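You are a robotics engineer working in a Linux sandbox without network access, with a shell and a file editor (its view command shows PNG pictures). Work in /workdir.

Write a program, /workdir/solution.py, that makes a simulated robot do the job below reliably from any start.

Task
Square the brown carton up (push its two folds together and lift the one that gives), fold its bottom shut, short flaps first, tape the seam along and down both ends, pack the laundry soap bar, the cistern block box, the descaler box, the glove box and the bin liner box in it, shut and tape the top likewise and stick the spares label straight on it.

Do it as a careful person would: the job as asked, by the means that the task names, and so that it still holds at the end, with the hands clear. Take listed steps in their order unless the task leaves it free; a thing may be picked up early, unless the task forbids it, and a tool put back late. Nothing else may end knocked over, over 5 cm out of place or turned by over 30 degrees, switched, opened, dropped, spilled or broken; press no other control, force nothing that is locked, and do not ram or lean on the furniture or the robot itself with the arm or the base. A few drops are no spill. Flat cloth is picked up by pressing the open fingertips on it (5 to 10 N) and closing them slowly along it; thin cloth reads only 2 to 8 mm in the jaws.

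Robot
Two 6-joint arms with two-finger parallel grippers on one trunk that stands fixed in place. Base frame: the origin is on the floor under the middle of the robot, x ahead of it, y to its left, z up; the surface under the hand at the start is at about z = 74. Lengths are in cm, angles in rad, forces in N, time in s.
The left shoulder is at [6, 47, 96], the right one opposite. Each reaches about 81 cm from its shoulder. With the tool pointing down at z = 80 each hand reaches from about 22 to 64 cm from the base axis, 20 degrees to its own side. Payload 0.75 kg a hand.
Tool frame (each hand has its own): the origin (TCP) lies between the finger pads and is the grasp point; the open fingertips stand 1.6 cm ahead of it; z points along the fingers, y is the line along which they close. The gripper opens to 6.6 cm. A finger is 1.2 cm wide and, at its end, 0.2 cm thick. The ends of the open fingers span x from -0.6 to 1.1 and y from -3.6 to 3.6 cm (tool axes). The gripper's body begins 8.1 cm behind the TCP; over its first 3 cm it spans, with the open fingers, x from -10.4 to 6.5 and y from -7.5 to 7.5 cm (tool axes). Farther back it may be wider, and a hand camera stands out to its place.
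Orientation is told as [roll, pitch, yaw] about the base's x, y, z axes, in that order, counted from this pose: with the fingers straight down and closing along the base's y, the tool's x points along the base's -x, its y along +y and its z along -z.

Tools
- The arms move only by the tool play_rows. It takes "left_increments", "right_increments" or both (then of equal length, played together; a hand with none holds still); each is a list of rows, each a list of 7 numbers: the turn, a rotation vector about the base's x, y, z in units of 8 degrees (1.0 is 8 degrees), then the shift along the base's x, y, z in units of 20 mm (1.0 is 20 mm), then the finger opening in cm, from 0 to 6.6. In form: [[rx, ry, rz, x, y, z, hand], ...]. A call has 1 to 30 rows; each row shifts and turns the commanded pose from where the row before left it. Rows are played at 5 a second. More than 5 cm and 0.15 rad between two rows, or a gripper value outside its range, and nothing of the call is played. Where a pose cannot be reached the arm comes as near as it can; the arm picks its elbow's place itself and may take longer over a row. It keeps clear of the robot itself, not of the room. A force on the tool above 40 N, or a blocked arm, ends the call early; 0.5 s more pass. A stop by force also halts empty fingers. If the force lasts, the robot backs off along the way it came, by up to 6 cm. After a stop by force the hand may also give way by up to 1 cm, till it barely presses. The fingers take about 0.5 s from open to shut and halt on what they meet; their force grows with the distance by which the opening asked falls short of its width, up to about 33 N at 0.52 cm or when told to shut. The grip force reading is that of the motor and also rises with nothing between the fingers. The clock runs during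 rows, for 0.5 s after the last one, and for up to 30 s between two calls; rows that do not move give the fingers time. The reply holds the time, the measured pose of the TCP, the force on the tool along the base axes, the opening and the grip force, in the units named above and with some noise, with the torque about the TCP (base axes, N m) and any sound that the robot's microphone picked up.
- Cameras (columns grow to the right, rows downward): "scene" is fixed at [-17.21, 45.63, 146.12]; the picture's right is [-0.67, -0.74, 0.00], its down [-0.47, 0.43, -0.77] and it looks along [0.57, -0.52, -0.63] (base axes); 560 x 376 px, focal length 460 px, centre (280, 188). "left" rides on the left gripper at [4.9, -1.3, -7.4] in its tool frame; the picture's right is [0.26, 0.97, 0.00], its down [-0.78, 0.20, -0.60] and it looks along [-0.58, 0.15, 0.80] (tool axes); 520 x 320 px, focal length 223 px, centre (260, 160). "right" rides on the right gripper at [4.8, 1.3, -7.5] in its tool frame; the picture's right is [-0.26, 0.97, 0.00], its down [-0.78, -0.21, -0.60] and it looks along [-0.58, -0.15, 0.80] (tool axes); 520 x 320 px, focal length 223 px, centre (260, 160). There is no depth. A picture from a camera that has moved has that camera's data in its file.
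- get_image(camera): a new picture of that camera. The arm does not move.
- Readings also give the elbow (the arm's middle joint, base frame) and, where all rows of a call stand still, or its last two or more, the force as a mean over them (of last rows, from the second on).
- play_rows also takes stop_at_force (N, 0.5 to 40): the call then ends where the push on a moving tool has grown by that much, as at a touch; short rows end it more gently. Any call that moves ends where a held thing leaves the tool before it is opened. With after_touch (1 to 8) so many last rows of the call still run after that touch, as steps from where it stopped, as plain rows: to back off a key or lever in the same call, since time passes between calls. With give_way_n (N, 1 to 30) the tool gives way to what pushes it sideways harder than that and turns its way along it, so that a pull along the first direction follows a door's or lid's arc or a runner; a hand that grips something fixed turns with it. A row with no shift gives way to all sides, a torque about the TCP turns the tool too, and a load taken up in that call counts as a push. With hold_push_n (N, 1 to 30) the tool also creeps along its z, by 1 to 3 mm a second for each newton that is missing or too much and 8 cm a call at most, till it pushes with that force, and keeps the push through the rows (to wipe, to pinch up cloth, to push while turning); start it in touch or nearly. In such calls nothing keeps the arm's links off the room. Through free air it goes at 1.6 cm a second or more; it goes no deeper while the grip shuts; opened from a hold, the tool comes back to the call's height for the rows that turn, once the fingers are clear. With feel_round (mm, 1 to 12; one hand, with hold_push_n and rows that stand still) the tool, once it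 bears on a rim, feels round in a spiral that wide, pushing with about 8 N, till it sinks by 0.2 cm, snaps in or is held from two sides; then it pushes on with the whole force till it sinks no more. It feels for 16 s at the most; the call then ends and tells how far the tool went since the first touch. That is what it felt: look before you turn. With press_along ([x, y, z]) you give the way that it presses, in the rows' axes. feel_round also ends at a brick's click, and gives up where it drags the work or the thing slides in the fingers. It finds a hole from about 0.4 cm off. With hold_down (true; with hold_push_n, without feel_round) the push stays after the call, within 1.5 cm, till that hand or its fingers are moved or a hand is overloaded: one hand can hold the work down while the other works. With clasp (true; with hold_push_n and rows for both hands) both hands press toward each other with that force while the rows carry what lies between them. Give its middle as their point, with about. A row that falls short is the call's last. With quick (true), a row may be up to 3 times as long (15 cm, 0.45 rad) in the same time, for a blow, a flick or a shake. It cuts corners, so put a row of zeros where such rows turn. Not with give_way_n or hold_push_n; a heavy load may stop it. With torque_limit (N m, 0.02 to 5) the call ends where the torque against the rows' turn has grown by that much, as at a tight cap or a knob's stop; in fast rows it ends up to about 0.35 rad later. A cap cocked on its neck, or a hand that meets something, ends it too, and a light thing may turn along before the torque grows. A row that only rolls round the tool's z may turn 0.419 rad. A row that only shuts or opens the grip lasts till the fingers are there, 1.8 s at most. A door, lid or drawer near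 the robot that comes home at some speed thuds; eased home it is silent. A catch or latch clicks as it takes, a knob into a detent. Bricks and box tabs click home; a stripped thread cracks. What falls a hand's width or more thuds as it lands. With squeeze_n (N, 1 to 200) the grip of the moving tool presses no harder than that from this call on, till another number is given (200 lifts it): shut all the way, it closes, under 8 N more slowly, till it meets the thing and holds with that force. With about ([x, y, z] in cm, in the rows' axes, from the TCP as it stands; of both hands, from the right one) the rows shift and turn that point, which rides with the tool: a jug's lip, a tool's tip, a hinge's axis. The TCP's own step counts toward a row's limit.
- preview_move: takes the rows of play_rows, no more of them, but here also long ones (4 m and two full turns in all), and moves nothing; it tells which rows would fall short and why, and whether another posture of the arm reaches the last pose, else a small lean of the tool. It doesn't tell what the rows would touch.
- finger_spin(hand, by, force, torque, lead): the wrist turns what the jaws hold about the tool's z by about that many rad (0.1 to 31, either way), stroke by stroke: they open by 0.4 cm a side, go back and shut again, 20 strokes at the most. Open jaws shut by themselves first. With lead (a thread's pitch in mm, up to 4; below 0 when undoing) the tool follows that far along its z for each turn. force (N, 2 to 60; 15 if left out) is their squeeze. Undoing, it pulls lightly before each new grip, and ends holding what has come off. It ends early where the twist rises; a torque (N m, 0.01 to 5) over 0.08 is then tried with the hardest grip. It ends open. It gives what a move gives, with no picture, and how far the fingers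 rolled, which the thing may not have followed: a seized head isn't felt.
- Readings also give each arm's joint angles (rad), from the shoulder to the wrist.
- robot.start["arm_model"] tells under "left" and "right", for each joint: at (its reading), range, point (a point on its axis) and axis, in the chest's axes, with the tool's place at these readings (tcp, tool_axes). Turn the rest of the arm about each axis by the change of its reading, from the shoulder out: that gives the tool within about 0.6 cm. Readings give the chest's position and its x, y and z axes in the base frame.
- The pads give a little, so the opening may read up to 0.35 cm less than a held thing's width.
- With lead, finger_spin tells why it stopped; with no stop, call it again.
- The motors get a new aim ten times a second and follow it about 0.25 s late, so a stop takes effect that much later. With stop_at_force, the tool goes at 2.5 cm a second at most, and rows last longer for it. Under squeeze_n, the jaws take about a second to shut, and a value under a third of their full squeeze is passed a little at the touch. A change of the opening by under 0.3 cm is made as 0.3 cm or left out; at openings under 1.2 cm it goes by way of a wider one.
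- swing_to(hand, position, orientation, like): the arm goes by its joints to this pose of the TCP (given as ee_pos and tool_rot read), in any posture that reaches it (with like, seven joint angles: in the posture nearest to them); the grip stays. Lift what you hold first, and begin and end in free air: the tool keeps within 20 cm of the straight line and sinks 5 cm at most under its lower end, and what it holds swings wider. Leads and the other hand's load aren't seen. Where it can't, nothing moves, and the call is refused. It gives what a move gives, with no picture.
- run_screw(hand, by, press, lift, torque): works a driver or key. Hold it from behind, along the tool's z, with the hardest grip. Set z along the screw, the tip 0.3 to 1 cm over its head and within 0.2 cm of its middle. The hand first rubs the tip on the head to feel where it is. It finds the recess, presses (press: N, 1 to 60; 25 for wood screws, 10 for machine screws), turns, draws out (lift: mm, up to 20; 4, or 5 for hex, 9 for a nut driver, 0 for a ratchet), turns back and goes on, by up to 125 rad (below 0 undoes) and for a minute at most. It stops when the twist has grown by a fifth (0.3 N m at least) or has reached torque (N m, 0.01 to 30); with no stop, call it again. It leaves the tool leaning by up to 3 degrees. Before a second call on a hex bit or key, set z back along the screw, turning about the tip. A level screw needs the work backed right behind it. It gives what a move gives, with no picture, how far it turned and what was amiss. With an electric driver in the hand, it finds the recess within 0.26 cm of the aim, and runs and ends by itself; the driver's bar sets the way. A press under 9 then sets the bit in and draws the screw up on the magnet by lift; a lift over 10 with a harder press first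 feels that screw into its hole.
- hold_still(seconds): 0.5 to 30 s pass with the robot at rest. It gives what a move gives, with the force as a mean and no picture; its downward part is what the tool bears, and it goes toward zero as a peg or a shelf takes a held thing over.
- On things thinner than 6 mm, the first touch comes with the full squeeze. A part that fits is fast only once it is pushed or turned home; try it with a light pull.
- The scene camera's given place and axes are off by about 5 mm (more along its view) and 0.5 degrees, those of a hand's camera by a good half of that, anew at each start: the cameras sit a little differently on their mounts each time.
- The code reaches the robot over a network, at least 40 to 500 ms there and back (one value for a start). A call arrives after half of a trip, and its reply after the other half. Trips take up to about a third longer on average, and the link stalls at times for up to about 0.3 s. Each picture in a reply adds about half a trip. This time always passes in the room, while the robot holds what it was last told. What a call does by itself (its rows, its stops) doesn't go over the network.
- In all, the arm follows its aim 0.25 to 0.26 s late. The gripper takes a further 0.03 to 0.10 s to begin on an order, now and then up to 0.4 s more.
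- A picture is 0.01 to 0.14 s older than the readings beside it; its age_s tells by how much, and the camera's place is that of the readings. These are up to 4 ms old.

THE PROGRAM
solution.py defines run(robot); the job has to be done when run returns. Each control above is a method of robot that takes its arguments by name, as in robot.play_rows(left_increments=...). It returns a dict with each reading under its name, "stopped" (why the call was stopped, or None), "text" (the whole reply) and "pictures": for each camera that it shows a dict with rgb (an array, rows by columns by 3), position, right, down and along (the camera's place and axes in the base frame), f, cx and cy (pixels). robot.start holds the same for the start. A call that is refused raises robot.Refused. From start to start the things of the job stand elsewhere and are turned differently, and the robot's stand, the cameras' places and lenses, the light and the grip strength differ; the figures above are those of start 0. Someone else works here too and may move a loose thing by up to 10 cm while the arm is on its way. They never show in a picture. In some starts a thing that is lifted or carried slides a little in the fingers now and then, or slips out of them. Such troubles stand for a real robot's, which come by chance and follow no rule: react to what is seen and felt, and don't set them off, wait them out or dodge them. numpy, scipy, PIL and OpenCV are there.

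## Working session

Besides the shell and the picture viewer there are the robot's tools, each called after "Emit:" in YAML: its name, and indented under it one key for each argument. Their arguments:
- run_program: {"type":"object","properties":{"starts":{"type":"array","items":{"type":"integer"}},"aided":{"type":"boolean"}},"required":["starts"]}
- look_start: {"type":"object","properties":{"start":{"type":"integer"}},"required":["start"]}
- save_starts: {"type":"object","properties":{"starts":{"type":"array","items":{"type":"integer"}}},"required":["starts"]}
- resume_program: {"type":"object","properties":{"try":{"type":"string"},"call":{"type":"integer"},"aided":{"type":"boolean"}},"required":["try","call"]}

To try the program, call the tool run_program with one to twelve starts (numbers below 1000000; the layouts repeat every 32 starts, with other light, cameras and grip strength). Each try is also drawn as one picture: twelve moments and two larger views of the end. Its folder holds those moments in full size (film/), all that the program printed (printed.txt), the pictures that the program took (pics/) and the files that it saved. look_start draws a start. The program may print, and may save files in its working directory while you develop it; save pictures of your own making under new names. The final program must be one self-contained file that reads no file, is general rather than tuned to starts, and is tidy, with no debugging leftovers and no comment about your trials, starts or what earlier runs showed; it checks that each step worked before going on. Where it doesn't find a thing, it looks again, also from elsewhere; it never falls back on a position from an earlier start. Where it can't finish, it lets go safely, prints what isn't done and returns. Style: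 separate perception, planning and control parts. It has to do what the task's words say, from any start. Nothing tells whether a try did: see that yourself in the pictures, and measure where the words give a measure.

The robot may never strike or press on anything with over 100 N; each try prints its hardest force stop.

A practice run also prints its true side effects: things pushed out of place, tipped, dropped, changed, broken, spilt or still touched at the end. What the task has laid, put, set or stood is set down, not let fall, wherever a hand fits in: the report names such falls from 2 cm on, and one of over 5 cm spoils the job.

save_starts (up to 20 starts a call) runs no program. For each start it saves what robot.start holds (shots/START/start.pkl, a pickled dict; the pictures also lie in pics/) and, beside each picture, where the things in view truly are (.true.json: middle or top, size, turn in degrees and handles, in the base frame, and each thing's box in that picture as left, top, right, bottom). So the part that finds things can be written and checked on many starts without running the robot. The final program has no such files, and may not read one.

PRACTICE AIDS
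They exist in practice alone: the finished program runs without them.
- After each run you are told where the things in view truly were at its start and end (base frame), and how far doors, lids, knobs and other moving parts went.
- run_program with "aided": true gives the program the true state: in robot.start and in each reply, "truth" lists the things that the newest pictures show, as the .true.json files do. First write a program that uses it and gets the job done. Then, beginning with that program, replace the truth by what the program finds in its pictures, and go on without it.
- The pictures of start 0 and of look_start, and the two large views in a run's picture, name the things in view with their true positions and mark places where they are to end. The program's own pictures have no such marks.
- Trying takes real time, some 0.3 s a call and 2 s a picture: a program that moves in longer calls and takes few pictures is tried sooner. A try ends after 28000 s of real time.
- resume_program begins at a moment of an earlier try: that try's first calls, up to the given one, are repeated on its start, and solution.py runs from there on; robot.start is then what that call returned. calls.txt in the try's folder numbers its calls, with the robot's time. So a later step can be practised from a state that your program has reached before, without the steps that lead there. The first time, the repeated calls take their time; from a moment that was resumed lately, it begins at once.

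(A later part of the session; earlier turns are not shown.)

```bash
cd /workdir; sed -n '/^def run/,/^_run/p' runs/035_start10/solution.py | grep -v "^$" | head -24; cut -c1-150 runs/035_start10/log.txt | head -44; cut -c1-130 runs/044_start10/log.txt | head -24
```

```text
def run(robot):
    r,w,b=begin(robot); R,L='right','left'
    F,sh=stand(r); w.carton=Block(F.p-5.2*Z,F.R,(25,17.8,27.8))
    W=lambda *k: F.pose(shifted(wedge_pose(*k),.6*X)); P={h:(lambda *k,h=h: F.pose(long_flap_pose(h,*k))) for h in HANDS}
    drag=lambda x:[(x,12,0,10,2.5,0,0),(x,8.3,0,10,2.5,0,0),(x,8.3,0,10,2.5,12,0),(x,8.3,10,10,2.5,12,2),(x,8.3,25,12,2.5,8,1),(x,8.3,42,15,2.5,6,0),(x,8.3,57,20,2.5,5,0),(x,8.3,75,27,2.5,5,0),(x,8.3,90,28,2.5,10,0),(x,8.3,50,28,2.5,0,0),(x,11,10,28,2.5,0,0)]
    def do(h,K):
        for k in zip(K,K[1:]): b.follow({h:sweep(P[h],k)}); st(b,k[1][1:3])
    K=drag(-6); K2=[(5.5,8.3,50,28,2.5,0,0),(5.5,9,40,45,0,0,0),(5.5,5.5,42,45,0,0,0),(5.5,5.5,90,45,0,0,0),(5.5,5.5,90,45,0,10,0)]
    b.travel(R,sweep(W,[(11,),(-2.5,)])); b.move(R,W(4),free=True); pic(r,R)
    b.travel(L,sweep(P[L],K))
    b.move(R,W(-2.5)); st(b); pic(r,R)
    do(L,K[:7]); pic(r)
    b.grip(R,3); b.move(R,W(12,3)); st(b)
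    do(L,K[6:9]); r.hold_still(seconds=5); do(L,K[8:]); pic(r)
    F,sh=stand(r); K=drag(5.5); b.travel(R,sweep(P[R],K[:-1]+K2)); do(R,K[:9]); r.hold_still(seconds=5); do(R,K[8:9]+K2); pic(r)
    F,sh=stand(r); do(L,drag(-7)[:-4:-1]); pic(r,'scene',L,R)
_run=run
def run(robot):
    import traceback
    try: _run(robot)
    except Exception as e: print('EXC',repr(e),[(f.name,f.lineno) for f in traceback.extract_tb(e.__traceback__)[1:]])
  C8  l[-0.1  0.1  0.1] r[-0.1  0.1  0.1] [32.4, -14.4, 87.9] -11.0 90 lb=101 rb=101 bw=92 lw=88
  C10 (8.3, 0) l[-0.1  0.1  0.1] r[-0.1  0.1  0.1] [32.4, -14.4, 87.9] -11.0 90 lb=101 rb=101 bw=92
  C11 (8.3, 0) l[-0.1  0.2 -1.4] r[-0.1  0.1  0.1] [32.4, -14.4, 87.9] -11.0 90 lb=101 rb=101 bw=92
  C12 (8.3, 10) l[-0.1  0.  -1.4] r[-0.1  0.   0.1] [32.4, -14.5, 87.9] -11.0 90 bb=10 lb=101 rb=101 bw=92
  C13 (8.3, 25) l[ 0.2  0.3 -1.2] r[ 0.  -0.1  0. ] [32.5, -14.7, 87.9] -11.0 90 bb=21 lb=102 rb=102 bw=92
  C14 (8.3, 42) l[ 0.3  0.3 -0.8] r[ 0.1 -0.2  0. ] [32.5, -14.7, 87.9] -11.0 90 bb=36 lb=102 rb=102 bw=92
  C15 (8.3, 57) l[ 0.4  0.3 -0.5] r[ 0.1 -0.2  0. ] [32.5, -14.7, 87.9] -11.0 90 bb=50 lb=102 rb=102 bw=92
  C18  l[ 0.4  0.2 -0.5] r[-0.   0.1 -0. ] [32.5, -14.8, 87.9] -11.0 90 bb=50 lb=85 rb=89 ft=3 bw=92
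  C19 (8.3, 75) l[0.5 0.2 0.1] r[-0.   0.1 -0. ] [32.5, -14.8, 87.9] -11.0 90 bb=65 lb=87 rb=89 bw=92
  C20 (8.3, 90) l[ 0.   0.3 -1.3] r[-0.   0.1 -0. ] [32.3, -14.1, 87.9] -11.0 90 bb=90 lb=90 rb=90 bt=3 bw=92
  C22 (8.3, 50) l[ 0.   0.1 -0.3] r[-0.   0.1 -0. ] [32.1, -14.3, 87.9] -11.0 90 bb=52 lb=86 rb=89 bw=92
  C23 (11, 10) l[ 0.1 -0.  -0.3] r[-0.   0.1 -0. ] [32.1, -14.3, 87.9] -11.0 90 bb=52 lb=86 rb=89 bw=92
  C28 (8.3, 0) l[ 0.1  0.  -0.3] r[ 0.2 -0.1  0.1] [32.1, -14.3, 87.9] -11.0 90 bb=52 lb=86 rb=89 bw=92
  C29 (8.3, 0) l[ 0.1  0.  -0.3] r[ 0.2 -0.2 -1. ] [32.1, -14.3, 87.9] -11.0 90 bb=52 lb=86 rb=89 bw=92
  C30 (8.3, 10) l[ 0.1  0.  -0.3] r[ 0.2  0.  -0.9] [32.2, -14.0, 87.9] -11.0 90 bb=51 fb=7 lb=86 rb=89 bw=92
  C31 (8.3, 25) l[ 0.1  0.  -0.3] r[ 0.3 -0.1 -0.4] [32.6, -12.9, 87.9] -10.0 90 bb=50 fb=13 lb=86 rb=89 bt=4 ft=-4 bw=92
  C32 (8.3, 42) l[ 0.1  0.  -0.3] r[ 0.4 -0.1  0.3] [32.7, -12.7, 87.9] -10.0 90 bb=50 fb=26 lb=86 rb=88 bt=4 ft=-4 bw=91
  C33 (8.3, 57) l[ 0.1  0.  -0.3] r[ 0.5 -0.   0.5] [32.6, -13.4, 87.9] -11.0 90 bb=50 fb=46 lb=88 rb=88 bw=91
  C34 (8.3, 75) l[ 0.1  0.  -0.3] r[ 0.4 -0.1  0. ] [32.1, -14.3, 87.9] -11.0 90 bb=50 fb=69 lb=89 rb=88 ft=5 bw=91
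  C35 (8.3, 90) l[ 0.1  0.  -0.3] r[ 0.  -0.2 -0.9] [31.7, -14.7, 87.9] -11.0 90 bb=50 fb=90 lb=90 rb=90 ft=3 bw=91
  C37 (8.3, 50) l[ 0.1  0.  -0.3] r[ 0.  -0.  -0.4] [31.6, -14.7, 87.9] -11.0 90 bb=50 fb=52 lb=88 rb=88 bw=91
  C38 (9, 40) l[ 0.1  0.  -0.3] r[ 0.   0.1 -0.2] [31.6, -14.7, 87.9] -11.0 90 bb=50 fb=52 lb=88 rb=88 bw=91
  C39 (5.5, 42) l[ 0.1  0.  -0.3] r[ 0.1  0.1 -0.2] [31.6, -14.7, 87.9] -11.0 90 bb=50 fb=52 lb=88 rb=88 bw=91
  C40 (5.5, 90) l[ 0.1  0.  -0.3] r[0.1 0.2 0.4] [31.7, -14.6, 87.9] -11.0 90 bb=50 fb=80 lb=89 rb=89 bw=91
  C41 (5.5, 90) l[ 0.1  0.  -0.3] r[-0.1 -0.1 -0.7] [31.6, -14.9, 87.9] -11.0 90 bb=52 fb=90 lb=90 rb=90 ft=3 bw=92
  C43 (8.3, 50) l[-0.   0.   0.1] r[-0.1 -0.1 -0.7] [31.6, -14.8, 87.9] -11.0 90 bb=52 fb=90 lb=90 rb=90 ft=3 bw=92
  C44 (8.3, 90) l[-0.5  0.1 -1.2] r[-0.3  0.  -0.7] [31.3, -14.4, 87.9] -12.0 90 bb=89 fb=90 lb=90 rb=90 bw=92
  G [ 3.01  0.02 -0.17] -0.95 -1.78
(15, -4, 10, 0, 0) [14.8 -0.2 -5.3] (array([14.9, -0.2, -5.3]), 9) [9.1, 5.3, -7.9] 2.17
(13.6, -4, 10, 0, 0) [13.5 -0.  -3.9] (array([13.6,  0. , -3.9]), 10) [9.6, 4.7, -6.4] 2.17
(13.6, -4, 10, -2.5, 0) [13.3  0.2 -3.9] (array([13.5,  0.2, -3.9]), 11) [12.9, 3.0, -6.7] 2.17
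(13.6, -2, 10, -2.5, 0) [13.3  0.4 -1.9] (array([13.5,  0.5, -1.8]), 11) [4.7, 0.2, -9.3] 2.17
  ! 7 ['heard: rip']
(13.6, 0, 10, -2.5, 2) [12.6  0.8  0.9] (array([12.8,  0.7,  0.9]), 10) [4.9, -0.1, -7.1] 2.17
(13.6, 2, 10, 0, 3) [13.4  0.4  2.8] (array([13.7,  0.4,  2.9]), 11) [3.3, 1.1, -8.9] 2.17
(12, 2.6, 5, -1, 2) [11.3  0.5  3.2] (array([11.6,  0.6,  3.2]), 5) [1.6, 1.0, -8.5] 2.17
(11, 1.6, 0, -2, -4) [9.8 0.5 1.8] (array([10.3,  0.4,  1.7]), 0) [0.3, -0.5, -1.0] 2.17
  ! 12 ['heard: rip']
(7, 1.6, -8, -2, -5) [5.9 0.6 1.7] (array([6.2, 0.7, 1.6]), -8) [9.1, 4.7, -0.9] 2.17
(1, 1.6, -8, -2, -5) [-0.2  0.2  1.7] (array([0. , 0.2, 1.7]), -8) [8.5, 4.8, -1.3] 2.17
  C13  [31.0, -14.8, 87.9] -13.0 90 bb=90 fb=90 lb=90 ft=3
  C15  [31.0, -14.0, 87.9] -13.0 90 bb=90 fb=90 lb=90 lw=89
  ! 16 ['heard: snap, rip']
  C17  l[-0.6 -0.4 -0.4] r[-1.   0.8 -0.1] [31.7, -7.9, 87.9] -20.0 90 bb=90 fb=90 lb=90 ft=4 lw=88
(-6, 1.6, -5, -2, -5) [-4.  -0.3  1.7] (array([-3.6,  0.1,  1.6]), -1) [12.5, 4.6, -0.8] 2.17
(-12, 1.6, 5, -2, -4) [-8.  -0.9  1.4] (array([-1.6, -1.5,  2.3]), 29) [14.2, 4.4, -4.5] 2.7
  ! 22 ['heard: snap']
(-13.6, 1, 25, -2, -2) [-15.7  -0.1   1. ] (array([-15.8,  -2.3,   0.6]), 22) [0.3, 0.5, -0.6] 2.17
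(-13.8, -1, 48, 0, -2) [-14.4  -0.2  -1.1] (array([-14.5,  -2.2,  -1.7]), 45) [0.8, -0.3, 1.1] 2.17
(-13.6, -3, 48, 3, -3) [-14.2   0.4  -2. ] (array([-14.3,  -2.4,  -2.4]), 46) [-6.1, 2.7, 6.5] 2.17
(-13.6, -7.5, 48, 3, -3) [-13.9   0.1  -7.1] (array([-14.3,  -3.3,  -7.5]), 46) [-4.9, 2.5, 2.3] 2.2
```

```bash
cd /workdir && wc -l src/* && cat src/a_*.py src/c_*.py
```

```text
  248 src/a_geometry.py
  154 src/b_perception.py
   86 src/c_travel.py
  146 src/d_plan.py
   71 src/dev.py
    6 src/devend.py
  180 src/e_control.py
    4 src/exp.py
   82 src/f_job.py
  221 src/lib0.py
   48 src/x0.py
 1246 total
"""Erect a flat carton, tape its bottom, pack it, tape its top and label it.

Parts, in order: geometry, arm model, perception, planning, control, the job.
Lengths are in cm, angles in degrees unless they are joint angles.
"""
from collections import namedtuple
from functools import partial

import cv2
import numpy as np
from scipy import ndimage, optimize, sparse
from scipy.sparse import csgraph
from scipy.spatial.distance import cdist
from scipy.spatial.transform import Rotation

# ======================================================================
# Geometry
# ======================================================================

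X, Y, Z = np.eye(3)
DOWN = np.diag([-1.0, 1.0, -1.0])
HANDS = ("left", "right")
SIDE = {"left": Y, "right": -Y}
OTHER = {"left": "right", "right": "left"}
OPEN = 6.6
TIP = 1.6

Pose = namedtuple("Pose", "p R grip push", defaults=[np.zeros(3)])


class Failure(Exception):
    """A step of the job could not be done."""


def vec(*values):
    return np.array(values, float)


def unit(v):
    return np.asarray(v, float) / np.linalg.norm(v)


def sind(a):
    return np.sin(np.radians(a))


def cosd(a):
    return np.cos(np.radians(a))


def heading(v):
    return np.degrees(np.arctan2(v[1], v[0]))


def wrap(angle, period=360.0):
    return (angle + period / 2) % period - period / 2


def from_rotvec(w):
    return cv2.Rodrigues(np.asarray(w, float))[0]


def to_rotvec(R):
    return Rotation.from_matrix(R).as_rotvec()


def rot(axis, angle):
    return from_rotvec(unit(axis) * np.radians(angle))


def tool_axes(z, x):
    """Tool orientation with the fingers along z and the camera's side toward x."""
    z = unit(z)
    x = unit(x - z * (x @ z))
    return np.column_stack([x, np.cross(z, x), z])


def shifted(pose, by, grip=None):
    return Pose(pose.p + by, pose.R, pose.grip if grip is None else grip)


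def line(a, b, step=1.5, turn=0.08):
    """Poses from a (left out) to b."""
    w = to_rotvec(b.R @ a.R.T)
    n = int(np.ceil(max(np.linalg.norm(b.p - a.p) / step, np.linalg.norm(w) / turn,
                        np.linalg.norm(b.push - a.push) / 4, 1e-6)))
    return [Pose(a.p + (b.p - a.p) * t, from_rotvec(w * t) @ a.R, b.grip, a.push + (b.push - a.push) * t)
            for t in np.arange(1, n + 1) / n]


def sweep(pose_at, keys, step=1.0, turn=0.08):
    """Poses of pose_at(*key) as its arguments run evenly through the keys."""
    path = [pose_at(*keys[0])]
    for a, b in zip(keys, keys[1:]):
        a, b = vec(*a), vec(*b)
        middle, end = pose_at(*(a + b) / 2), pose_at(*b)
        n = len(line(path[-1], middle, step, turn)) + len(line(middle, end, step, turn))
        path += [pose_at(*(a + (b - a) * t)) for t in np.arange(1, n + 1) / n]
    return path


def sweep_both(pose_at, keys, step=1.0, turn=0.08):
    """The same for both hands, in step; pose_at takes the hand first."""
    keys = np.array(keys, float)
    even = [keys[0]]
    for a, b in zip(keys, keys[1:]):
        n = max(len(sweep(partial(pose_at, hand), (a, b), step, turn)) for hand in HANDS)
        even += list(np.linspace(a, b, n)[1:])
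    return {hand: [pose_at(hand, *key) for key in even] for hand in HANDS}


def gauss_newton(residuals, values, step=1e-3):
    """One step toward the least sum of squares."""
    now = residuals(values)
    slopes = np.column_stack([(residuals(values + d) - now) / step for d in np.eye(len(values)) * step])
    return values - np.linalg.lstsq(slopes, now, rcond=None)[0]


class Frame:
    """A place and three axes."""

    def __init__(self, p, R):
        self.p, self.R = np.asarray(p, float), np.asarray(R, float)

    @property
    def yaw(self):
        return heading(self.R[:, 0])

    def out(self, points):
        return np.asarray(points, float) @ self.R.T + self.p

    def into(self, points):
        return (np.asarray(points, float) - self.p) @ self.R

    def pose(self, local):
        return Pose(self.out(local.p), self.R @ local.R, local.grip, self.R @ local.push)


class Block(Frame):
    """A box, given by its middle, axes and size."""

    def __init__(self, p, R, size):
        super().__init__(p, R)
        self.size = np.asarray(size, float)

    def distance(self, points):
        d = np.abs(self.into(points)) - self.size / 2
        return np.linalg.norm(np.maximum(d, 0), axis=-1) + np.minimum(d.max(axis=-1), 0)

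    def surface(self, spacing=2.5):
        ticks = [np.linspace(-1, 1, int(np.ceil(s / spacing)) + 1) for s in self.size]
        grid = np.stack(np.meshgrid(*ticks), -1).reshape(-1, 3)
        return self.out(grid[np.abs(grid).max(1) == 1] * self.size / 2)


def span(low, high):
    """The upright block between two corners."""
    low, high = vec(*low), vec(*high)
    return Block((low + high) / 2, np.eye(3), high - low)


# ======================================================================
# Arm model
# ======================================================================

UPPER_ARM, FOREARM, HAND_LENGTH, ELBOW_OFFSET = 30.58, 30.0, 20.0, 0.196
REACH = 59.4
JOINT_LOW = vec(-3.0, -1.75, 0.1, -2.92, -1.74, -2.92)
JOINT_HIGH = vec(3.0, 1.18, 3.0, 2.92, 2.11, 2.92)
FRICTION_LAG = np.radians([0.17, 0.56, 0.45, 0.2, 0.22, 0.18])
GRAVITY_SAG = np.radians([0.0, 0.92, 0.8, 1.0, 1.05, 0.0]) / 50
STIFFNESS = 100 * vec(43, 265, 227, 78, 37, 10.4)
FLANGE = np.array([[0.0, 0, 1], [0, 1, 0], [-1, 0, 0]])

GRIPPER_BODY = np.vstack([span(low, high).surface() for low, high in (
    ((-2.5, -7.5, -9.9), (2.5, 7.5, -7.4)),
    ((4.5, -2.5, -8.8), (6.5, 2.5, -6.6)),
    ((-11.5, -2.3, -14.2), (-6.5, 2.3, -10.1)),
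    ((-3.5, -3.5, -22.4), (3.5, 3.5, -9.9)))])
FINGER = np.array([(s * w, y, TIP - d) for s in (-1, 1) for d, w, t in (
    (0, 0.5, 0.2), (1.5, 1.0, 0.9), (3, 1.5, 1.6), (5, 2.1, 2.5), (7, 2.5, 2.5)) for y in (0, t)])


def gripper_points(grip):
    finger = FINGER + Y * grip / 2
    return np.vstack([finger, finger * (1, -1, 1), GRIPPER_BODY])


def shoulder(hand):
    return vec(6, 0, 96) + 47 * SIDE[hand]


def forward(hand, q):
    """TCP, tool axes, and each joint's point and axis."""
    sign = -SIDE[hand][1]
    waist = from_rotvec(Z * sign * q[0])
    fore = waist @ from_rotvec(Y * (q[1] + q[2] - np.pi / 2))
    rolled = fore @ from_rotvec(X * sign * q[3])
    R = rolled @ from_rotvec(Y * q[4]) @ from_rotvec(X * sign * q[5]) @ FLANGE
    base = shoulder(hand)
    elbow = base + waist @ from_rotvec(Y * (q[1] + ELBOW_OFFSET)) @ Z * UPPER_ARM
    wrist = elbow + fore[:, 0] * FOREARM
    points = np.array([base, base, elbow, wrist, wrist, wrist])
    axes = np.array([sign * Z, waist[:, 1], waist[:, 1], sign * fore[:, 0], rolled[:, 1], sign * R[:, 2]])
    return wrist + HAND_LENGTH * R[:, 2], R, points, axes


def postures(hand, pose):
    """All joint angles that reach the pose."""
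    sign = -SIDE[hand][1]
    w = pose.p - HAND_LENGTH * pose.R[:, 2] - shoulder(hand)
    dist = np.linalg.norm(w)
    if not 12 < dist < REACH:
        return []
    waist, rise = np.arctan2(w[1], w[0]), np.arcsin(w[2] / dist)
    at_shoulder = np.arccos((UPPER_ARM ** 2 + dist ** 2 - FOREARM ** 2) / (2 * UPPER_ARM * dist))
    pitch = np.arccos((FOREARM ** 2 + dist ** 2 - UPPER_ARM ** 2) / (2 * FOREARM * dist)) - rise
    lift = np.pi / 2 - rise - at_shoulder - ELBOW_OFFSET
    W = (from_rotvec(Z * waist) @ from_rotvec(Y * pitch)).T @ pose.R @ FLANGE.T
    found = [vec(sign * waist, lift, pitch + np.pi / 2 - lift,
                 sign * np.arctan2(f * W[1, 0], -f * W[2, 0]),
                 f * np.arccos(np.clip(W[0, 0], -1, 1)),
                 sign * np.arctan2(f * W[0, 1], f * W[0, 2])) for f in (1, -1)]
    return [q for q in found if (q > JOINT_LOW).all() and (q < JOINT_HIGH).all()]


def track(hand, path, q):
    """Joint angles along a path that begins near q; None if the arm cannot follow it."""
    joints = []
    for pose in path:
        near = [n for n in postures(hand, pose) if np.abs(n - q).max() < 0.7]
        if not near:
            return None
        q = near[0]
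        joints.append(q)
    return joints


def entries(hand, path):
    """The postures at the path's first pose from which all of it can be followed."""
    return [q for q in postures(hand, path[0]) if track(hand, path, q)]


def ease(hand, path):
    """How far (rad) the best way of following a path stays from the joints' ends and from a straight wrist."""
    runs = [np.array(run) for q in postures(hand, path[0]) if (run := track(hand, path, q))]
    return max((min((run - JOINT_LOW).min(), (JOINT_HIGH - run).min(), np.abs(run[:, 4]).min()) for run in runs),
               default=-1.0)


# ======================================================================
# Planning: free moves
# ======================================================================

PLATFORM = span((-30, -65, 60), (17.7, 65, 83))


def body_balls(hand, q, grip, load=None):
    """Centres and radii of balls that cover an arm, its gripper and its load."""
    p, R, points, _ = forward(hand, q)
    local = gripper_points(grip) if load is None else np.vstack([gripper_points(grip), load])
    links = np.vstack([np.linspace(points[0], points[2], 7)[4:], np.linspace(points[2], points[3], 8)[1:]])
    return np.vstack([local @ R.T + p, links]), np.r_[np.zeros(len(local)), np.full(len(links), 4.5)]


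class Room:
    """What one arm has to keep clear of."""

    def __init__(self, hand, table, blocks, other_arm, grip, load):
        self.hand, self.table, self.grip, self.load = hand, table, grip, load
        self.blocks = [PLATFORM, Block(shoulder(hand) - 6 * Z, np.eye(3), (16, 16, 20)), *blocks]
        self.other_arm = other_arm

    def clearance(self, q):
        centres, radii = body_balls(self.hand, q, self.grip, self.load)
        gaps = [centres[:, 2] - self.table] + [b.distance(centres) for b in self.blocks]
        if self.other_arm is not None:
            gaps.append((cdist(centres, self.other_arm[0]) - self.other_arm[1]).min(1) - 2.0)
        return (np.min(gaps, axis=0) - radii).min()

    def is_free(self, a, b, margin):
        """Whether the straight way in joint space keeps the margin, or what its ends have of it."""
        n = int(np.abs((b - a) * (60, 60, 45, 25, 25, 20)).sum() / 4) + 2
        first, last = (min(margin, self.clearance(q) - 0.3) for q in (a, b))
        order = sorted(range(1, n), key=lambda k: (k % 4, abs(k - n / 2)))
        return all(self.clearance(a + (b - a) * k / n) >= min(margin, first + 0.2 * (k - 1), last + 0.2 * (n - 1 - k))
                   for k in order)

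    def route(self, start, goal, margin=2.5):
        """Joint-space waypoints from start to goal, or None."""
        if self.is_free(start, goal, margin):
            return [start, goal]
        stops = []
        for q in (start, goal):
            p, R = forward(self.hand, q)[:2]
            inward = unit((shoulder(self.hand) - p) * (1, 1, 0))
            for by in (6 * Z, -7 * R[:, 2], 10 * Z + 6 * inward, 18 * Z + 12 * inward, 8 * Z + 15 * SIDE[self.hand]):
                stops += postures(self.hand, Pose(p + by, R, 0))
        rng = np.random.default_rng(0)
        for spread in np.linspace(0.15, 0.7, 60):
            q = start + (goal - start) * rng.uniform() + rng.normal(0, spread, 6) - vec(0, 0.3, 0, 0, 0, 0)
            stops.append(np.clip(q, JOINT_LOW + 0.25, JOINT_HIGH - 0.1))
        nodes = [start, goal] + [q for q in stops if abs(q[4]) > 0.3 and self.clearance(q) > margin + 0.5]
        cost = cdist(*[np.array(nodes) * (2, 2, 1.5, 0.7, 1, 0.5)] * 2) + 0.3
        checked = {(0, 1)}
        cost[0, 1] = np.inf
        for _ in range(300):
            before = csgraph.dijkstra(cost, indices=0, return_predecessors=True)[1]
            if before[1] < 0:
                return None
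            chain = [1]
            while chain[0] != 0:
                chain.insert(0, before[chain[0]])
            for a, b in zip(chain, chain[1:]):
                if (a, b) not in checked and not self.is_free(nodes[a], nodes[b], margin):
                    cost[a, b] = np.inf
                    break
                checked.add((a, b))
            else:
                return [nodes[k] for k in chain]
        return None


def joint_steps(hand, a, b):
    """An eased run of joint angles from a (left out) to b, each step fit for a row."""
    n = 2
    while True:
        run = [a + (b - a) * (1 - np.cos(np.pi * k / n)) / 2 for k in range(n + 1)]
        poses = [forward(hand, q)[:2] for q in run]
        if np.abs(np.diff(run, axis=0)).max() < 0.2 and all(
                np.linalg.norm(u[0] - v[0]) < 3.2 and np.trace(u[1] @ v[1].T) > 1 + 2 * np.cos(0.12)
                for u, v in zip(poses, poses[1:])):
            return run[1:]
        n += 1 + n // 6
```

```bash
cd /workdir && cat src/d_*.py
```

```text
# ======================================================================
# Planning: the hands' paths at the carton
# ======================================================================

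HALF_LENGTH, HALF_WIDTH, WALL, FLAP = 12.2, 8.7, 10.6, 8.3


def upright(x, y, z, yaw):
    return Frame((x, y, z), rot(Z, yaw))


Folds = namedtuple("Folds", "x y z yaw opening slant left right skew grip left_depth right_depth squeeze gap",
                   defaults=(0, -70, -70, 0, OPEN, 0.7, 0, 0, 0))


def fold_pose(hand, *key):
    """A hand with its lower fingertip at one of the two folds of the carton, seen as a four-sided tube.

    x, y is the tube's middle, z the height of its lowest edge and yaw the way from the left
    fold to the right one. Its walls stand at `opening` to each other, the lower long one at
    `slant`. `left` and `right` tell how steeply the hands point, the depths how far past the
    folds their fingertips reach.
    """
    k, inward = Folds(*key), SIDE[hand][1]

    def way(angle, sign=1):
        return vec(sign * cosd(angle), 0, sind(angle))
    long, short = 12.1 * way(k.slant), 8.6 * way(k.slant + k.opening)
    slope, depth, skew = (k.left, k.left_depth, k.skew) if hand == "left" else (k.right, k.right_depth, 0)
    z, across = way(slope, inward), inward * unit(long + short)
    tips = -inward * (long + short) - k.gap * across + depth * z + k.grip / 2 * way(slope + 90, inward)
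    R = tool_axes(z, -Y) @ rot(Y, -skew)
    tube = upright(k.x, k.y, k.z + 0.4 + short[2] - long[2], k.yaw)
    return tube.pose(Pose(tips - TIP * R[:, 2], R, k.grip, k.squeeze * across))


def squaring_keys(flat, bed, skew, rise=0.0):
    """By stages, from above the flat carton to the squared tube, lying on a long wall at `bed`.

    The right fold gives only if it is pushed at the height of its crease; `rise` trims that height.
    """
    def lying(opening, **more):
        middle = flat.out(8.6 * (cosd(opening) - 1) * X)
        return Folds(*middle, flat.yaw, opening, skew=skew, right_depth=-rise)._replace(**more)
    apart, pressed = lying(2, gap=1.2), lying(2, squeeze=11)
    ajar = lying(40, left=-45, right=-72, squeeze=4, left_depth=0.5)
    lifted = lying(70, z=flat.p[2] + 1, slant=-25, left=-15, right=-35, grip=2, squeeze=3.5, left_depth=0.1)
    square = Folds(*bed.p + Z, bed.yaw, 95, -36, 0, -30, grip=1.5, left_depth=0.1, squeeze=3)
    bent = square._replace(opening=132, slant=-45, left=5, squeeze=2)
    tipped = square._replace(z=bed.p[2], opening=98, slant=-12, left=-30, right=-50, grip=0)
    down = tipped._replace(opening=82, slant=0, left=-48, right=-60, squeeze=0)
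    return {
        "reach": [apart._replace(z=apart.z + 9), apart._replace(z=apart.z + 1.5)],
        "touch": [apart._replace(z=apart.z + 1.5), apart._replace(right_depth=1.5)],
        "press": [apart, lying(2), pressed],
        "open": [pressed, lying(12, left=-67, right=-72, squeeze=11), lying(25, left=-57, right=-75, squeeze=7), ajar],
        "bend": [ajar, lying(52, slant=-8, left=-33, right=-55, grip=3, squeeze=3.5, left_depth=0.1), lifted, square, bent],
        "lay": [bent, square._replace(opening=108, z=bed.p[2], grip=0), tipped, down],
        "leave": [down, down._replace(gap=3, z=down.z + 2.5), down._replace(gap=5, z=down.z + 14)]}


def carry_pose(x, y, z, yaw, roll, shear, lean, grip):
    """The right hand pinching a long flap of the tube whose middle is at x, y, z; at roll 90 it lies, that flap on top."""
    R = rot(Y, -lean) @ DOWN
    tips = -HALF_WIDTH * rot(Z, shear) @ Y + (WALL / 2 + FLAP - 3.4) * Z
    return Frame((x, y, z), rot(Z, yaw) @ rot(X, -roll)).pose(Pose(tips - TIP * R[:, 2], R, grip))


def standing_up(bed, goal, lean):
    """From the tube lying on its bed to the tube on end at the goal."""
    yaw, over = bed.yaw + 180, bed.p + 23 * Z
    keys = [(*bed.p + 9 * Z, yaw, 90), (*bed.p + 14 * Z, yaw, 85), (*over, yaw - 10, 45), (*over, yaw - 45, 5),
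            (*goal.p + 23 * Z, goal.yaw, 0), (*goal.p + (WALL / 2 + FLAP + 0.2) * Z, goal.yaw, 0)]
    return sweep(carry_pose, [(*key, 0, lean, 0) for key in keys])


def short_flap_pose(hinge, outward, toward_arm, radius, angle, lean, grip, tilt=14, past=2.0):
    """The outer fingertip on a short flap at some angle, with the hand leaning inward."""
    def along(a):
        return Z * cosd(a) - outward * sind(a)
    z = -(along(lean) * cosd(tilt) + toward_arm * sind(tilt))
    tip = hinge + radius * along(angle) - past * toward_arm
    return Pose(tip - TIP * z - along(lean - 90) * grip / 2, tool_axes(z, toward_arm), grip)


def wedge_pose(height, grip=OPEN, across=5.3, tilt=4):
    """Carton frame: the right hand's open fingers in the gap between the short flaps."""
    z = -Y * sind(tilt) - Z * cosd(tilt)
    return Pose(vec(0, -across, height) - TIP * z, tool_axes(z, Y), grip)


def press_pose(hand, along, inward, height, slope, sole, down=0.0, push=0.0):
    """Carton frame: an open hand from its side, by the point `sole` cm behind its lower fingertip."""
    side = SIDE[hand]
    z = -side * cosd(slope) - Z * sind(slope)
    up = Z * cosd(slope) - side * sind(slope)
    touch = X * along + side * (HALF_WIDTH - inward) + Z * height
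    return Pose(touch + (sole - TIP) * z + (OPEN / 2 + 0.2 + 0.47 * sole) * up, tool_axes(z, X), OPEN,
                -down * Z - push * side)


def long_flap_pose(hand, along, radius, angle, slope, sole, down=0.0, push=0.0):
    return press_pose(hand, along, radius * sind(angle), 0.35 + radius * cosd(angle) + 0.2 * sind(angle),
                      slope, sole, down, push)


# ======================================================================
# Planning: the tape gun
# ======================================================================

# The gun's frame: origin where the handle begins, x toward the roller, y toward the roll, z up as it lies.
ROLLER, NOSE = vec(16.2, -3.3, 0), vec(17.2, -3.3, -2.9)
GUN_BODY = np.vstack([span((-13.3, -1.1, -1.1), (0, 1.1, 1.1)).surface(), span((0, -2, -2.9), (11, 8, 2.9)).surface(),
                      span((11, -4.5, -2.9), (17.4, 0, 2.9)).surface()])
GUN_GRASP = Pose(vec(-2.7, 0, 0.1), rot(Z, 180) @ DOWN, 0.0)
GUN_IN_TOOL = Frame(-GUN_GRASP.p @ GUN_GRASP.R, GUN_GRASP.R.T)


def holding(gun, held, push=np.zeros(3)):
    """The tool's pose that puts the gun, which lies at `held` in the tool's frame, at `gun`."""
    R = gun.R @ held.R.T
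    return Pose(gun.p - R @ held.p, R, 0.0, push)


def gun_raising(gun, held):
    """From lying to steep, with the nose on the table: a level gun would swivel in the jaws."""
    def at(pitch, back):
        R = gun.R @ rot(Y, pitch)
        return holding(Frame(gun.out(NOSE - back * X) - R @ NOSE, R), held)
    return sweep(at, [(0, 0), (52, 9.5 + np.clip(gun.p[0] - 36, 0, 16))], 0.8, 0.05)


def gun_swing(held):
    """Joint angles by which the hanging gun goes round the outside to the taping posture."""
    poses = [tool_axes(rot(Z, a) @ X, -Z) for a in (-100, 60)]
    return [next(q for q in postures("right", Pose(vec(34, -42, 113) + HAND_LENGTH * R[:, 2], R, 0)) if q[3] < 0)
            for R in poses]


def roller_pose(held, along, height, lean, push_along=0.0, push_up=0.0):
    """Carton frame: the gun with its roller at a place on the seam's plane, its handle leaning toward the robot."""
    u, v = X * sind(lean) - Z * cosd(lean), X * cosd(lean) + Z * sind(lean)
    R = np.column_stack([u, v, np.cross(u, v)])
    return holding(Frame(vec(along, 0, height) - R @ ROLLER, R), held, vec(push_along, 0, push_up))
```

```bash
cd /workdir && cat src/e_*.py src/f_*.py
```

```text
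# ======================================================================
# Control
# ======================================================================

class Arm:
    """One arm: where it is meant to be, where it is read to be, and what it was told.

    The joints trail their aim by their friction and sag under their weight, so the
    aim is put ahead of the wanted pose by as much.
    """

    def __init__(self, hand, reading, calibration):
        self.hand, self.calibration = hand, calibration
        self.load, self.contact = None, np.zeros(3)
        self.slack, self.push = np.zeros(6), np.zeros(3)
        self.read(reading)
        self.grip = self.opening if reading[hand + "_grip_force"] < 3 else 0.0
        self.restart()
        self.aim = self.aim_for(self.q)

    def read(self, reading):
        self.opening = reading[self.hand + "_opening"]
        R = Rotation.from_euler("xyz", reading[self.hand + "_tool_rot"]).as_matrix() @ DOWN
        self.read_pose = Frame(reading[self.hand + "_ee_pos"], R)
        self.q_read = np.delete(reading[self.hand + "_joint angles"], 2)
        self.at = self.calibration.on_arm(self.hand, self.q_read, self.read_pose)

    @property
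    def want(self):
        return Pose(*forward(self.hand, self.q)[:2], self.grip, self.push)

    @property
    def give(self):
        """How far something holds the tool off its wanted place."""
        return self.at.p - self.want.p

    @property
    def lowest_tip(self):
        return min(self.at.out([(0, side * self.opening / 2, TIP) for side in (1, -1)]), key=lambda p: p[2])

    def stands_on(self, height):
        """A fingertip that rests on a known height tells the arm's own height best."""
        error = np.clip(height - self.lowest_tip[2], -0.5, 0.5) * Z
        self.calibration.foot[self.hand] += error
        self.at.p += error

    def aim_for(self, q):
        p, R, points, axes = forward(self.hand, q)
        sag = GRAVITY_SAG * np.cross(axes, p - points)[:, 2]
        bend = np.cross(axes, p + R @ self.contact - points) @ self.push / STIFFNESS
        ahead = FRICTION_LAG * self.slack + sag + bend
        p, R = forward(self.hand, q + ahead - self.calibration.offset[self.hand])[:2]
        return Frame(p - self.calibration.foot[self.hand], R)

    def row_to(self, q, grip, push=np.zeros(3)):
        self.push = push
        self.slack = np.clip(self.slack + (q - self.q) / np.radians(0.1), -1, 1)
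        aim = self.aim_for(q)
        turn, shift = to_rotvec(aim.R @ self.aim.R.T), aim.p - self.aim.p
        part = 1 / max(1, np.linalg.norm(turn) / 0.148, np.linalg.norm(shift) / 4.9)
        self.aim = Frame(self.aim.p + part * shift, from_rotvec(part * turn) @ self.aim.R)
        self.q, self.grip = q, float(np.clip(grip, 0, OPEN))
        return [*(np.degrees(part * turn) / 8).tolist(), *(part * shift / 2).tolist(), self.grip]

    def learn_offset(self):
        """In free air, what is left of the error is an error in the recorded aim."""
        twist = to_rotvec(self.at.R @ self.want.R.T)
        gain = 1.0 if np.linalg.norm(self.give) > 0.4 else 0.6
        self.aim = Frame(self.aim.p + gain * self.give, from_rotvec(gain * twist) @ self.aim.R)

    def restart(self):
        """Take the place where the arm has stopped as the wanted one."""
        q = self.q_read + self.calibration.offset[self.hand]
        self.q, self.aim = (track(self.hand, [self.at], q) or [q])[0], self.read_pose


class Body:
    """Both arms, moved along paths of poses."""

    def __init__(self, robot, world, calibration):
        self.robot, self.world = robot, world
        self.arm = {hand: Arm(hand, robot.start, calibration) for hand in HANDS}
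        self.reply = robot.start

    def take(self, reply):
        self.reply = reply
        for arm in self.arm.values():
            arm.read(reply)

    def play(self, runs, free=False, **options):
        """Play runs of (joint angles, grip) by hand; True if all of it was played."""
        length = max(len(run) for run in runs.values())
        calls = int(np.ceil(length / 30))
        for part in np.array_split(np.arange(length), calls):
            rows = {hand + "_increments": [self.arm[hand].row_to(*run[min(k, len(run) - 1)]) for k in part]
                    for hand, run in runs.items()}
            self.take(self.robot.play_rows(**rows, **options))
            if self.reply["stopped"] or "out of reach" in self.reply["text"]:
                for hand in runs:
                    self.arm[hand].restart()
                return False
        if free:
            for hand in runs:
                self.arm[hand].learn_offset()
        return True

    def follow(self, paths, **options):
        """Follow a path of poses with each named hand, at the same time."""
        runs, lead_in = {}, {hand: line(self.arm[hand].want, path[0]) for hand, path in paths.items()}
        longest = max(map(len, lead_in.values()))
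        for hand, path in paths.items():
            path = lead_in[hand] + lead_in[hand][-1:] * (longest - len(lead_in[hand])) + path[1:]
            joints = track(hand, path, self.arm[hand].q)
            if joints is None:
                raise Failure(f"the {hand} arm cannot follow its path")
            runs[hand] = [(q, pose.grip, pose.push) for q, pose in zip(joints, path)]
        return self.play(runs, **options)

    def move(self, hand, pose, step=1.5, **options):
        return self.follow({hand: line(self.arm[hand].want, pose, step)}, **options)

    def nudge(self, hand, by, step=1.5, **options):
        return self.move(hand, shifted(self.arm[hand].want, by), step, **options)

    def grip(self, hand, opening, **options):
        self.play({hand: [(self.arm[hand].q, opening, self.arm[hand].push)] * 3}, **options)
        return self.arm[hand].opening

    def wait(self, seconds):
        self.take(self.robot.hold_still(seconds=seconds))

    def room(self, hand, grip=OPEN, ignore=(), alone=False):
        other = self.arm[OTHER[hand]]
        balls = None if alone else body_balls(other.hand, other.q, other.grip, other.load)
        return Room(hand, self.world.table, self.world.obstacles(ignore), balls, grip, self.arm[hand].load)

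    def swing(self, hand, q):
        arm = self.arm[hand]
        aim = arm.aim_for(q)
        try:
            self.take(self.robot.swing_to(hand=hand, position=aim.p.tolist(), like=np.insert(q, 2, 0).tolist(),
                                          orientation=Rotation.from_matrix(aim.R @ DOWN).as_euler("xyz").tolist()))
        except self.robot.Refused:
            return False
        arm.q, arm.aim = q, aim
        return True

    def drive(self, hand, run, grip):
        """Play a run of joint angles. Rows cannot tell how a straight wrist is to bend, so a swing takes it past."""
        while run:
            bent = [abs(q[4]) > 0.22 for q in run] + [False, True]
            first = bent.index(False)
            past = bent.index(True, first)
            if past >= len(run):
                return self.play({hand: [(q, grip) for q in run]})
            if first and not self.play({hand: [(q, grip) for q in run[:first]]}):
                return False
            run = run[past:] if self.swing(hand, run[past]) else run[first:]
            if abs(run[0][4]) <= 0.22:
                return self.play({hand: [(q, grip) for q in run]})
        return True

    def travel(self, hand, path, ignore=()):
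        """Go through free air to the beginning of a path, in a posture fit for all of it."""
        arm, grip = self.arm[hand], path[0].grip
        room = self.room(hand, grip, ignore)
        for _ in range(3):
            goals = sorted(entries(hand, path), key=lambda q: np.abs(q - arm.q).sum() + 3 * (q[4] * arm.q[4] < 0))
            route = next(filter(None, (room.route(arm.q, goal) for goal in goals)), None)
            if route is None:
                raise Failure(f"the {hand} arm finds no way to where it has to go")
            run = [q for a, b in zip(route, route[1:]) for q in joint_steps(hand, a, b)]
            if self.drive(hand, run, grip) and np.linalg.norm(arm.give) < 3:
                arm.learn_offset()
                if np.abs(arm.q_read - arm.q).max() < 0.5:
                    return
            arm.restart()
        raise Failure(f"the {hand} arm is held up on its way")


# ======================================================================
# The job
# ======================================================================

class Job:
    """The steps of the job, each made of looking, planning and moving."""

    def __init__(self, robot, world, body):
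        self.robot, self.world, self.body, self.arm = robot, world, body, body.arm

    def rest(self, hand):
        self.body.travel(hand, [Pose(vec(30, 0, 104) + 46 * SIDE[hand], DOWN, OPEN)])

    def square_up(self, bed):
        flat = self.find_flat()

        def paths(stage, rise=0.0, way=1):
            return sweep_both(fold_pose, squaring_keys(flat, bed, 0, rise)[stage][::way], 0.8)
        for hand in HANDS:
            self.body.travel(hand, sum((paths(stage)[hand] for stage in squaring_keys(flat, bed, 0)), []))
        self.body.follow(paths("reach"), free=True)
        self.body.follow(paths("touch"))
        for arm in self.arm.values():
            arm.stands_on(self.world.table)
        self.prise(paths)
        for stage in ('bend','lay','leave'):
          for k in zip(*(lambda a:(a,a[1:]))(squaring_keys(flat, bed, 0)[stage])):
            self.body.follow(sweep_both(fold_pose,k,.8)); self.note(k[1].opening)
          if stage=='bend': self.body.wait(8)

    def prise(self, paths):
        """Push the folds together and lift the right one, until they have come nearer to each other."""
        def apart():
            return np.linalg.norm(self.arm["left"].lowest_tip - self.arm["right"].lowest_tip)
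        rise = 0.1
        for height in (1.08, 1.08, 1.08, 0.97, 0.97, 1.2, 1.2, 1.08):
            self.body.follow(paths("press", rise))
            miss, before = self.world.table + height - self.arm["right"].lowest_tip[2], apart()
            self.note(f'miss {miss:.2f} {before:.2f}')
            if abs(miss) < 0.14:
                self.body.follow(paths("open", rise))
                self.note(f'apart {apart():.2f}')
                if apart() < before - 1.2:
                    return
                self.body.follow(paths("open", rise, -1))
            self.body.follow(paths("press", rise, -1))
            rise += np.clip(0.8 * miss, -0.3, 0.3)
        raise Failure("the carton does not open")

    def carry(self, path):
        """Pinch the carton by a long flap, take it along the path and let it go."""
        ready = shifted(path[0], Z - 6 * path[0].R[:, 2], OPEN)
        self.body.travel("right", [ready] + line(ready, path[0]) + path)
        self.body.move("right", path[0]._replace(grip=OPEN), free=True)
        self.body.grip("right", 0)
        self.note(self.arm['right'].opening)
        for k in range(0,len(path),15): self.body.follow({"right": path[k:k+15]}); self.note(k)
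        self.body.grip("right", 3)
        self.body.nudge("right", 8 * Z)

    def fold_short_flap(self, end):
        tube = self.find_tube()
        lean = 25 * (end > 0)
        outward, hinge = end * tube.R @ rot(Z, tube.shear) @ X, tube.out(end * HALF_LENGTH * X)

        def path(*keys):
            return sweep(lambda *key: short_flap_pose(hinge, outward, np.cross(outward, Z) * end, *key), keys)
        pinch = path((5.5, 0, lean, 0))[0]
        over = [(5.5, 0, lean, 0), (5.5, lean, lean, 0), (5.5, 62, 58, 0), (5.5, 70, 52, OPEN), (5.5, 80, 15, OPEN),
                (5.5, 95, 0, OPEN), (5.5, 115, 0, OPEN), (5.5, 140, 0, OPEN)]
        back = path(over[-1], (5.5, 90, 0, OPEN), (5.5, 55, 0, OPEN))
        self.body.travel("right", [shifted(pinch, 7 * Z, 4 + lean / 8)] + path(*over) + back)
        self.body.move("right", shifted(pinch, 0, 4 + lean / 8))
        self.body.grip("right", 0)
        for k in zip(over, over[1:]):
            self.body.follow({"right": path(*k)})
            self.note(k[1])
        self.body.wait(8)
        self.body.follow({"right": back})
        self.body.nudge("right", 8 * Z)
```

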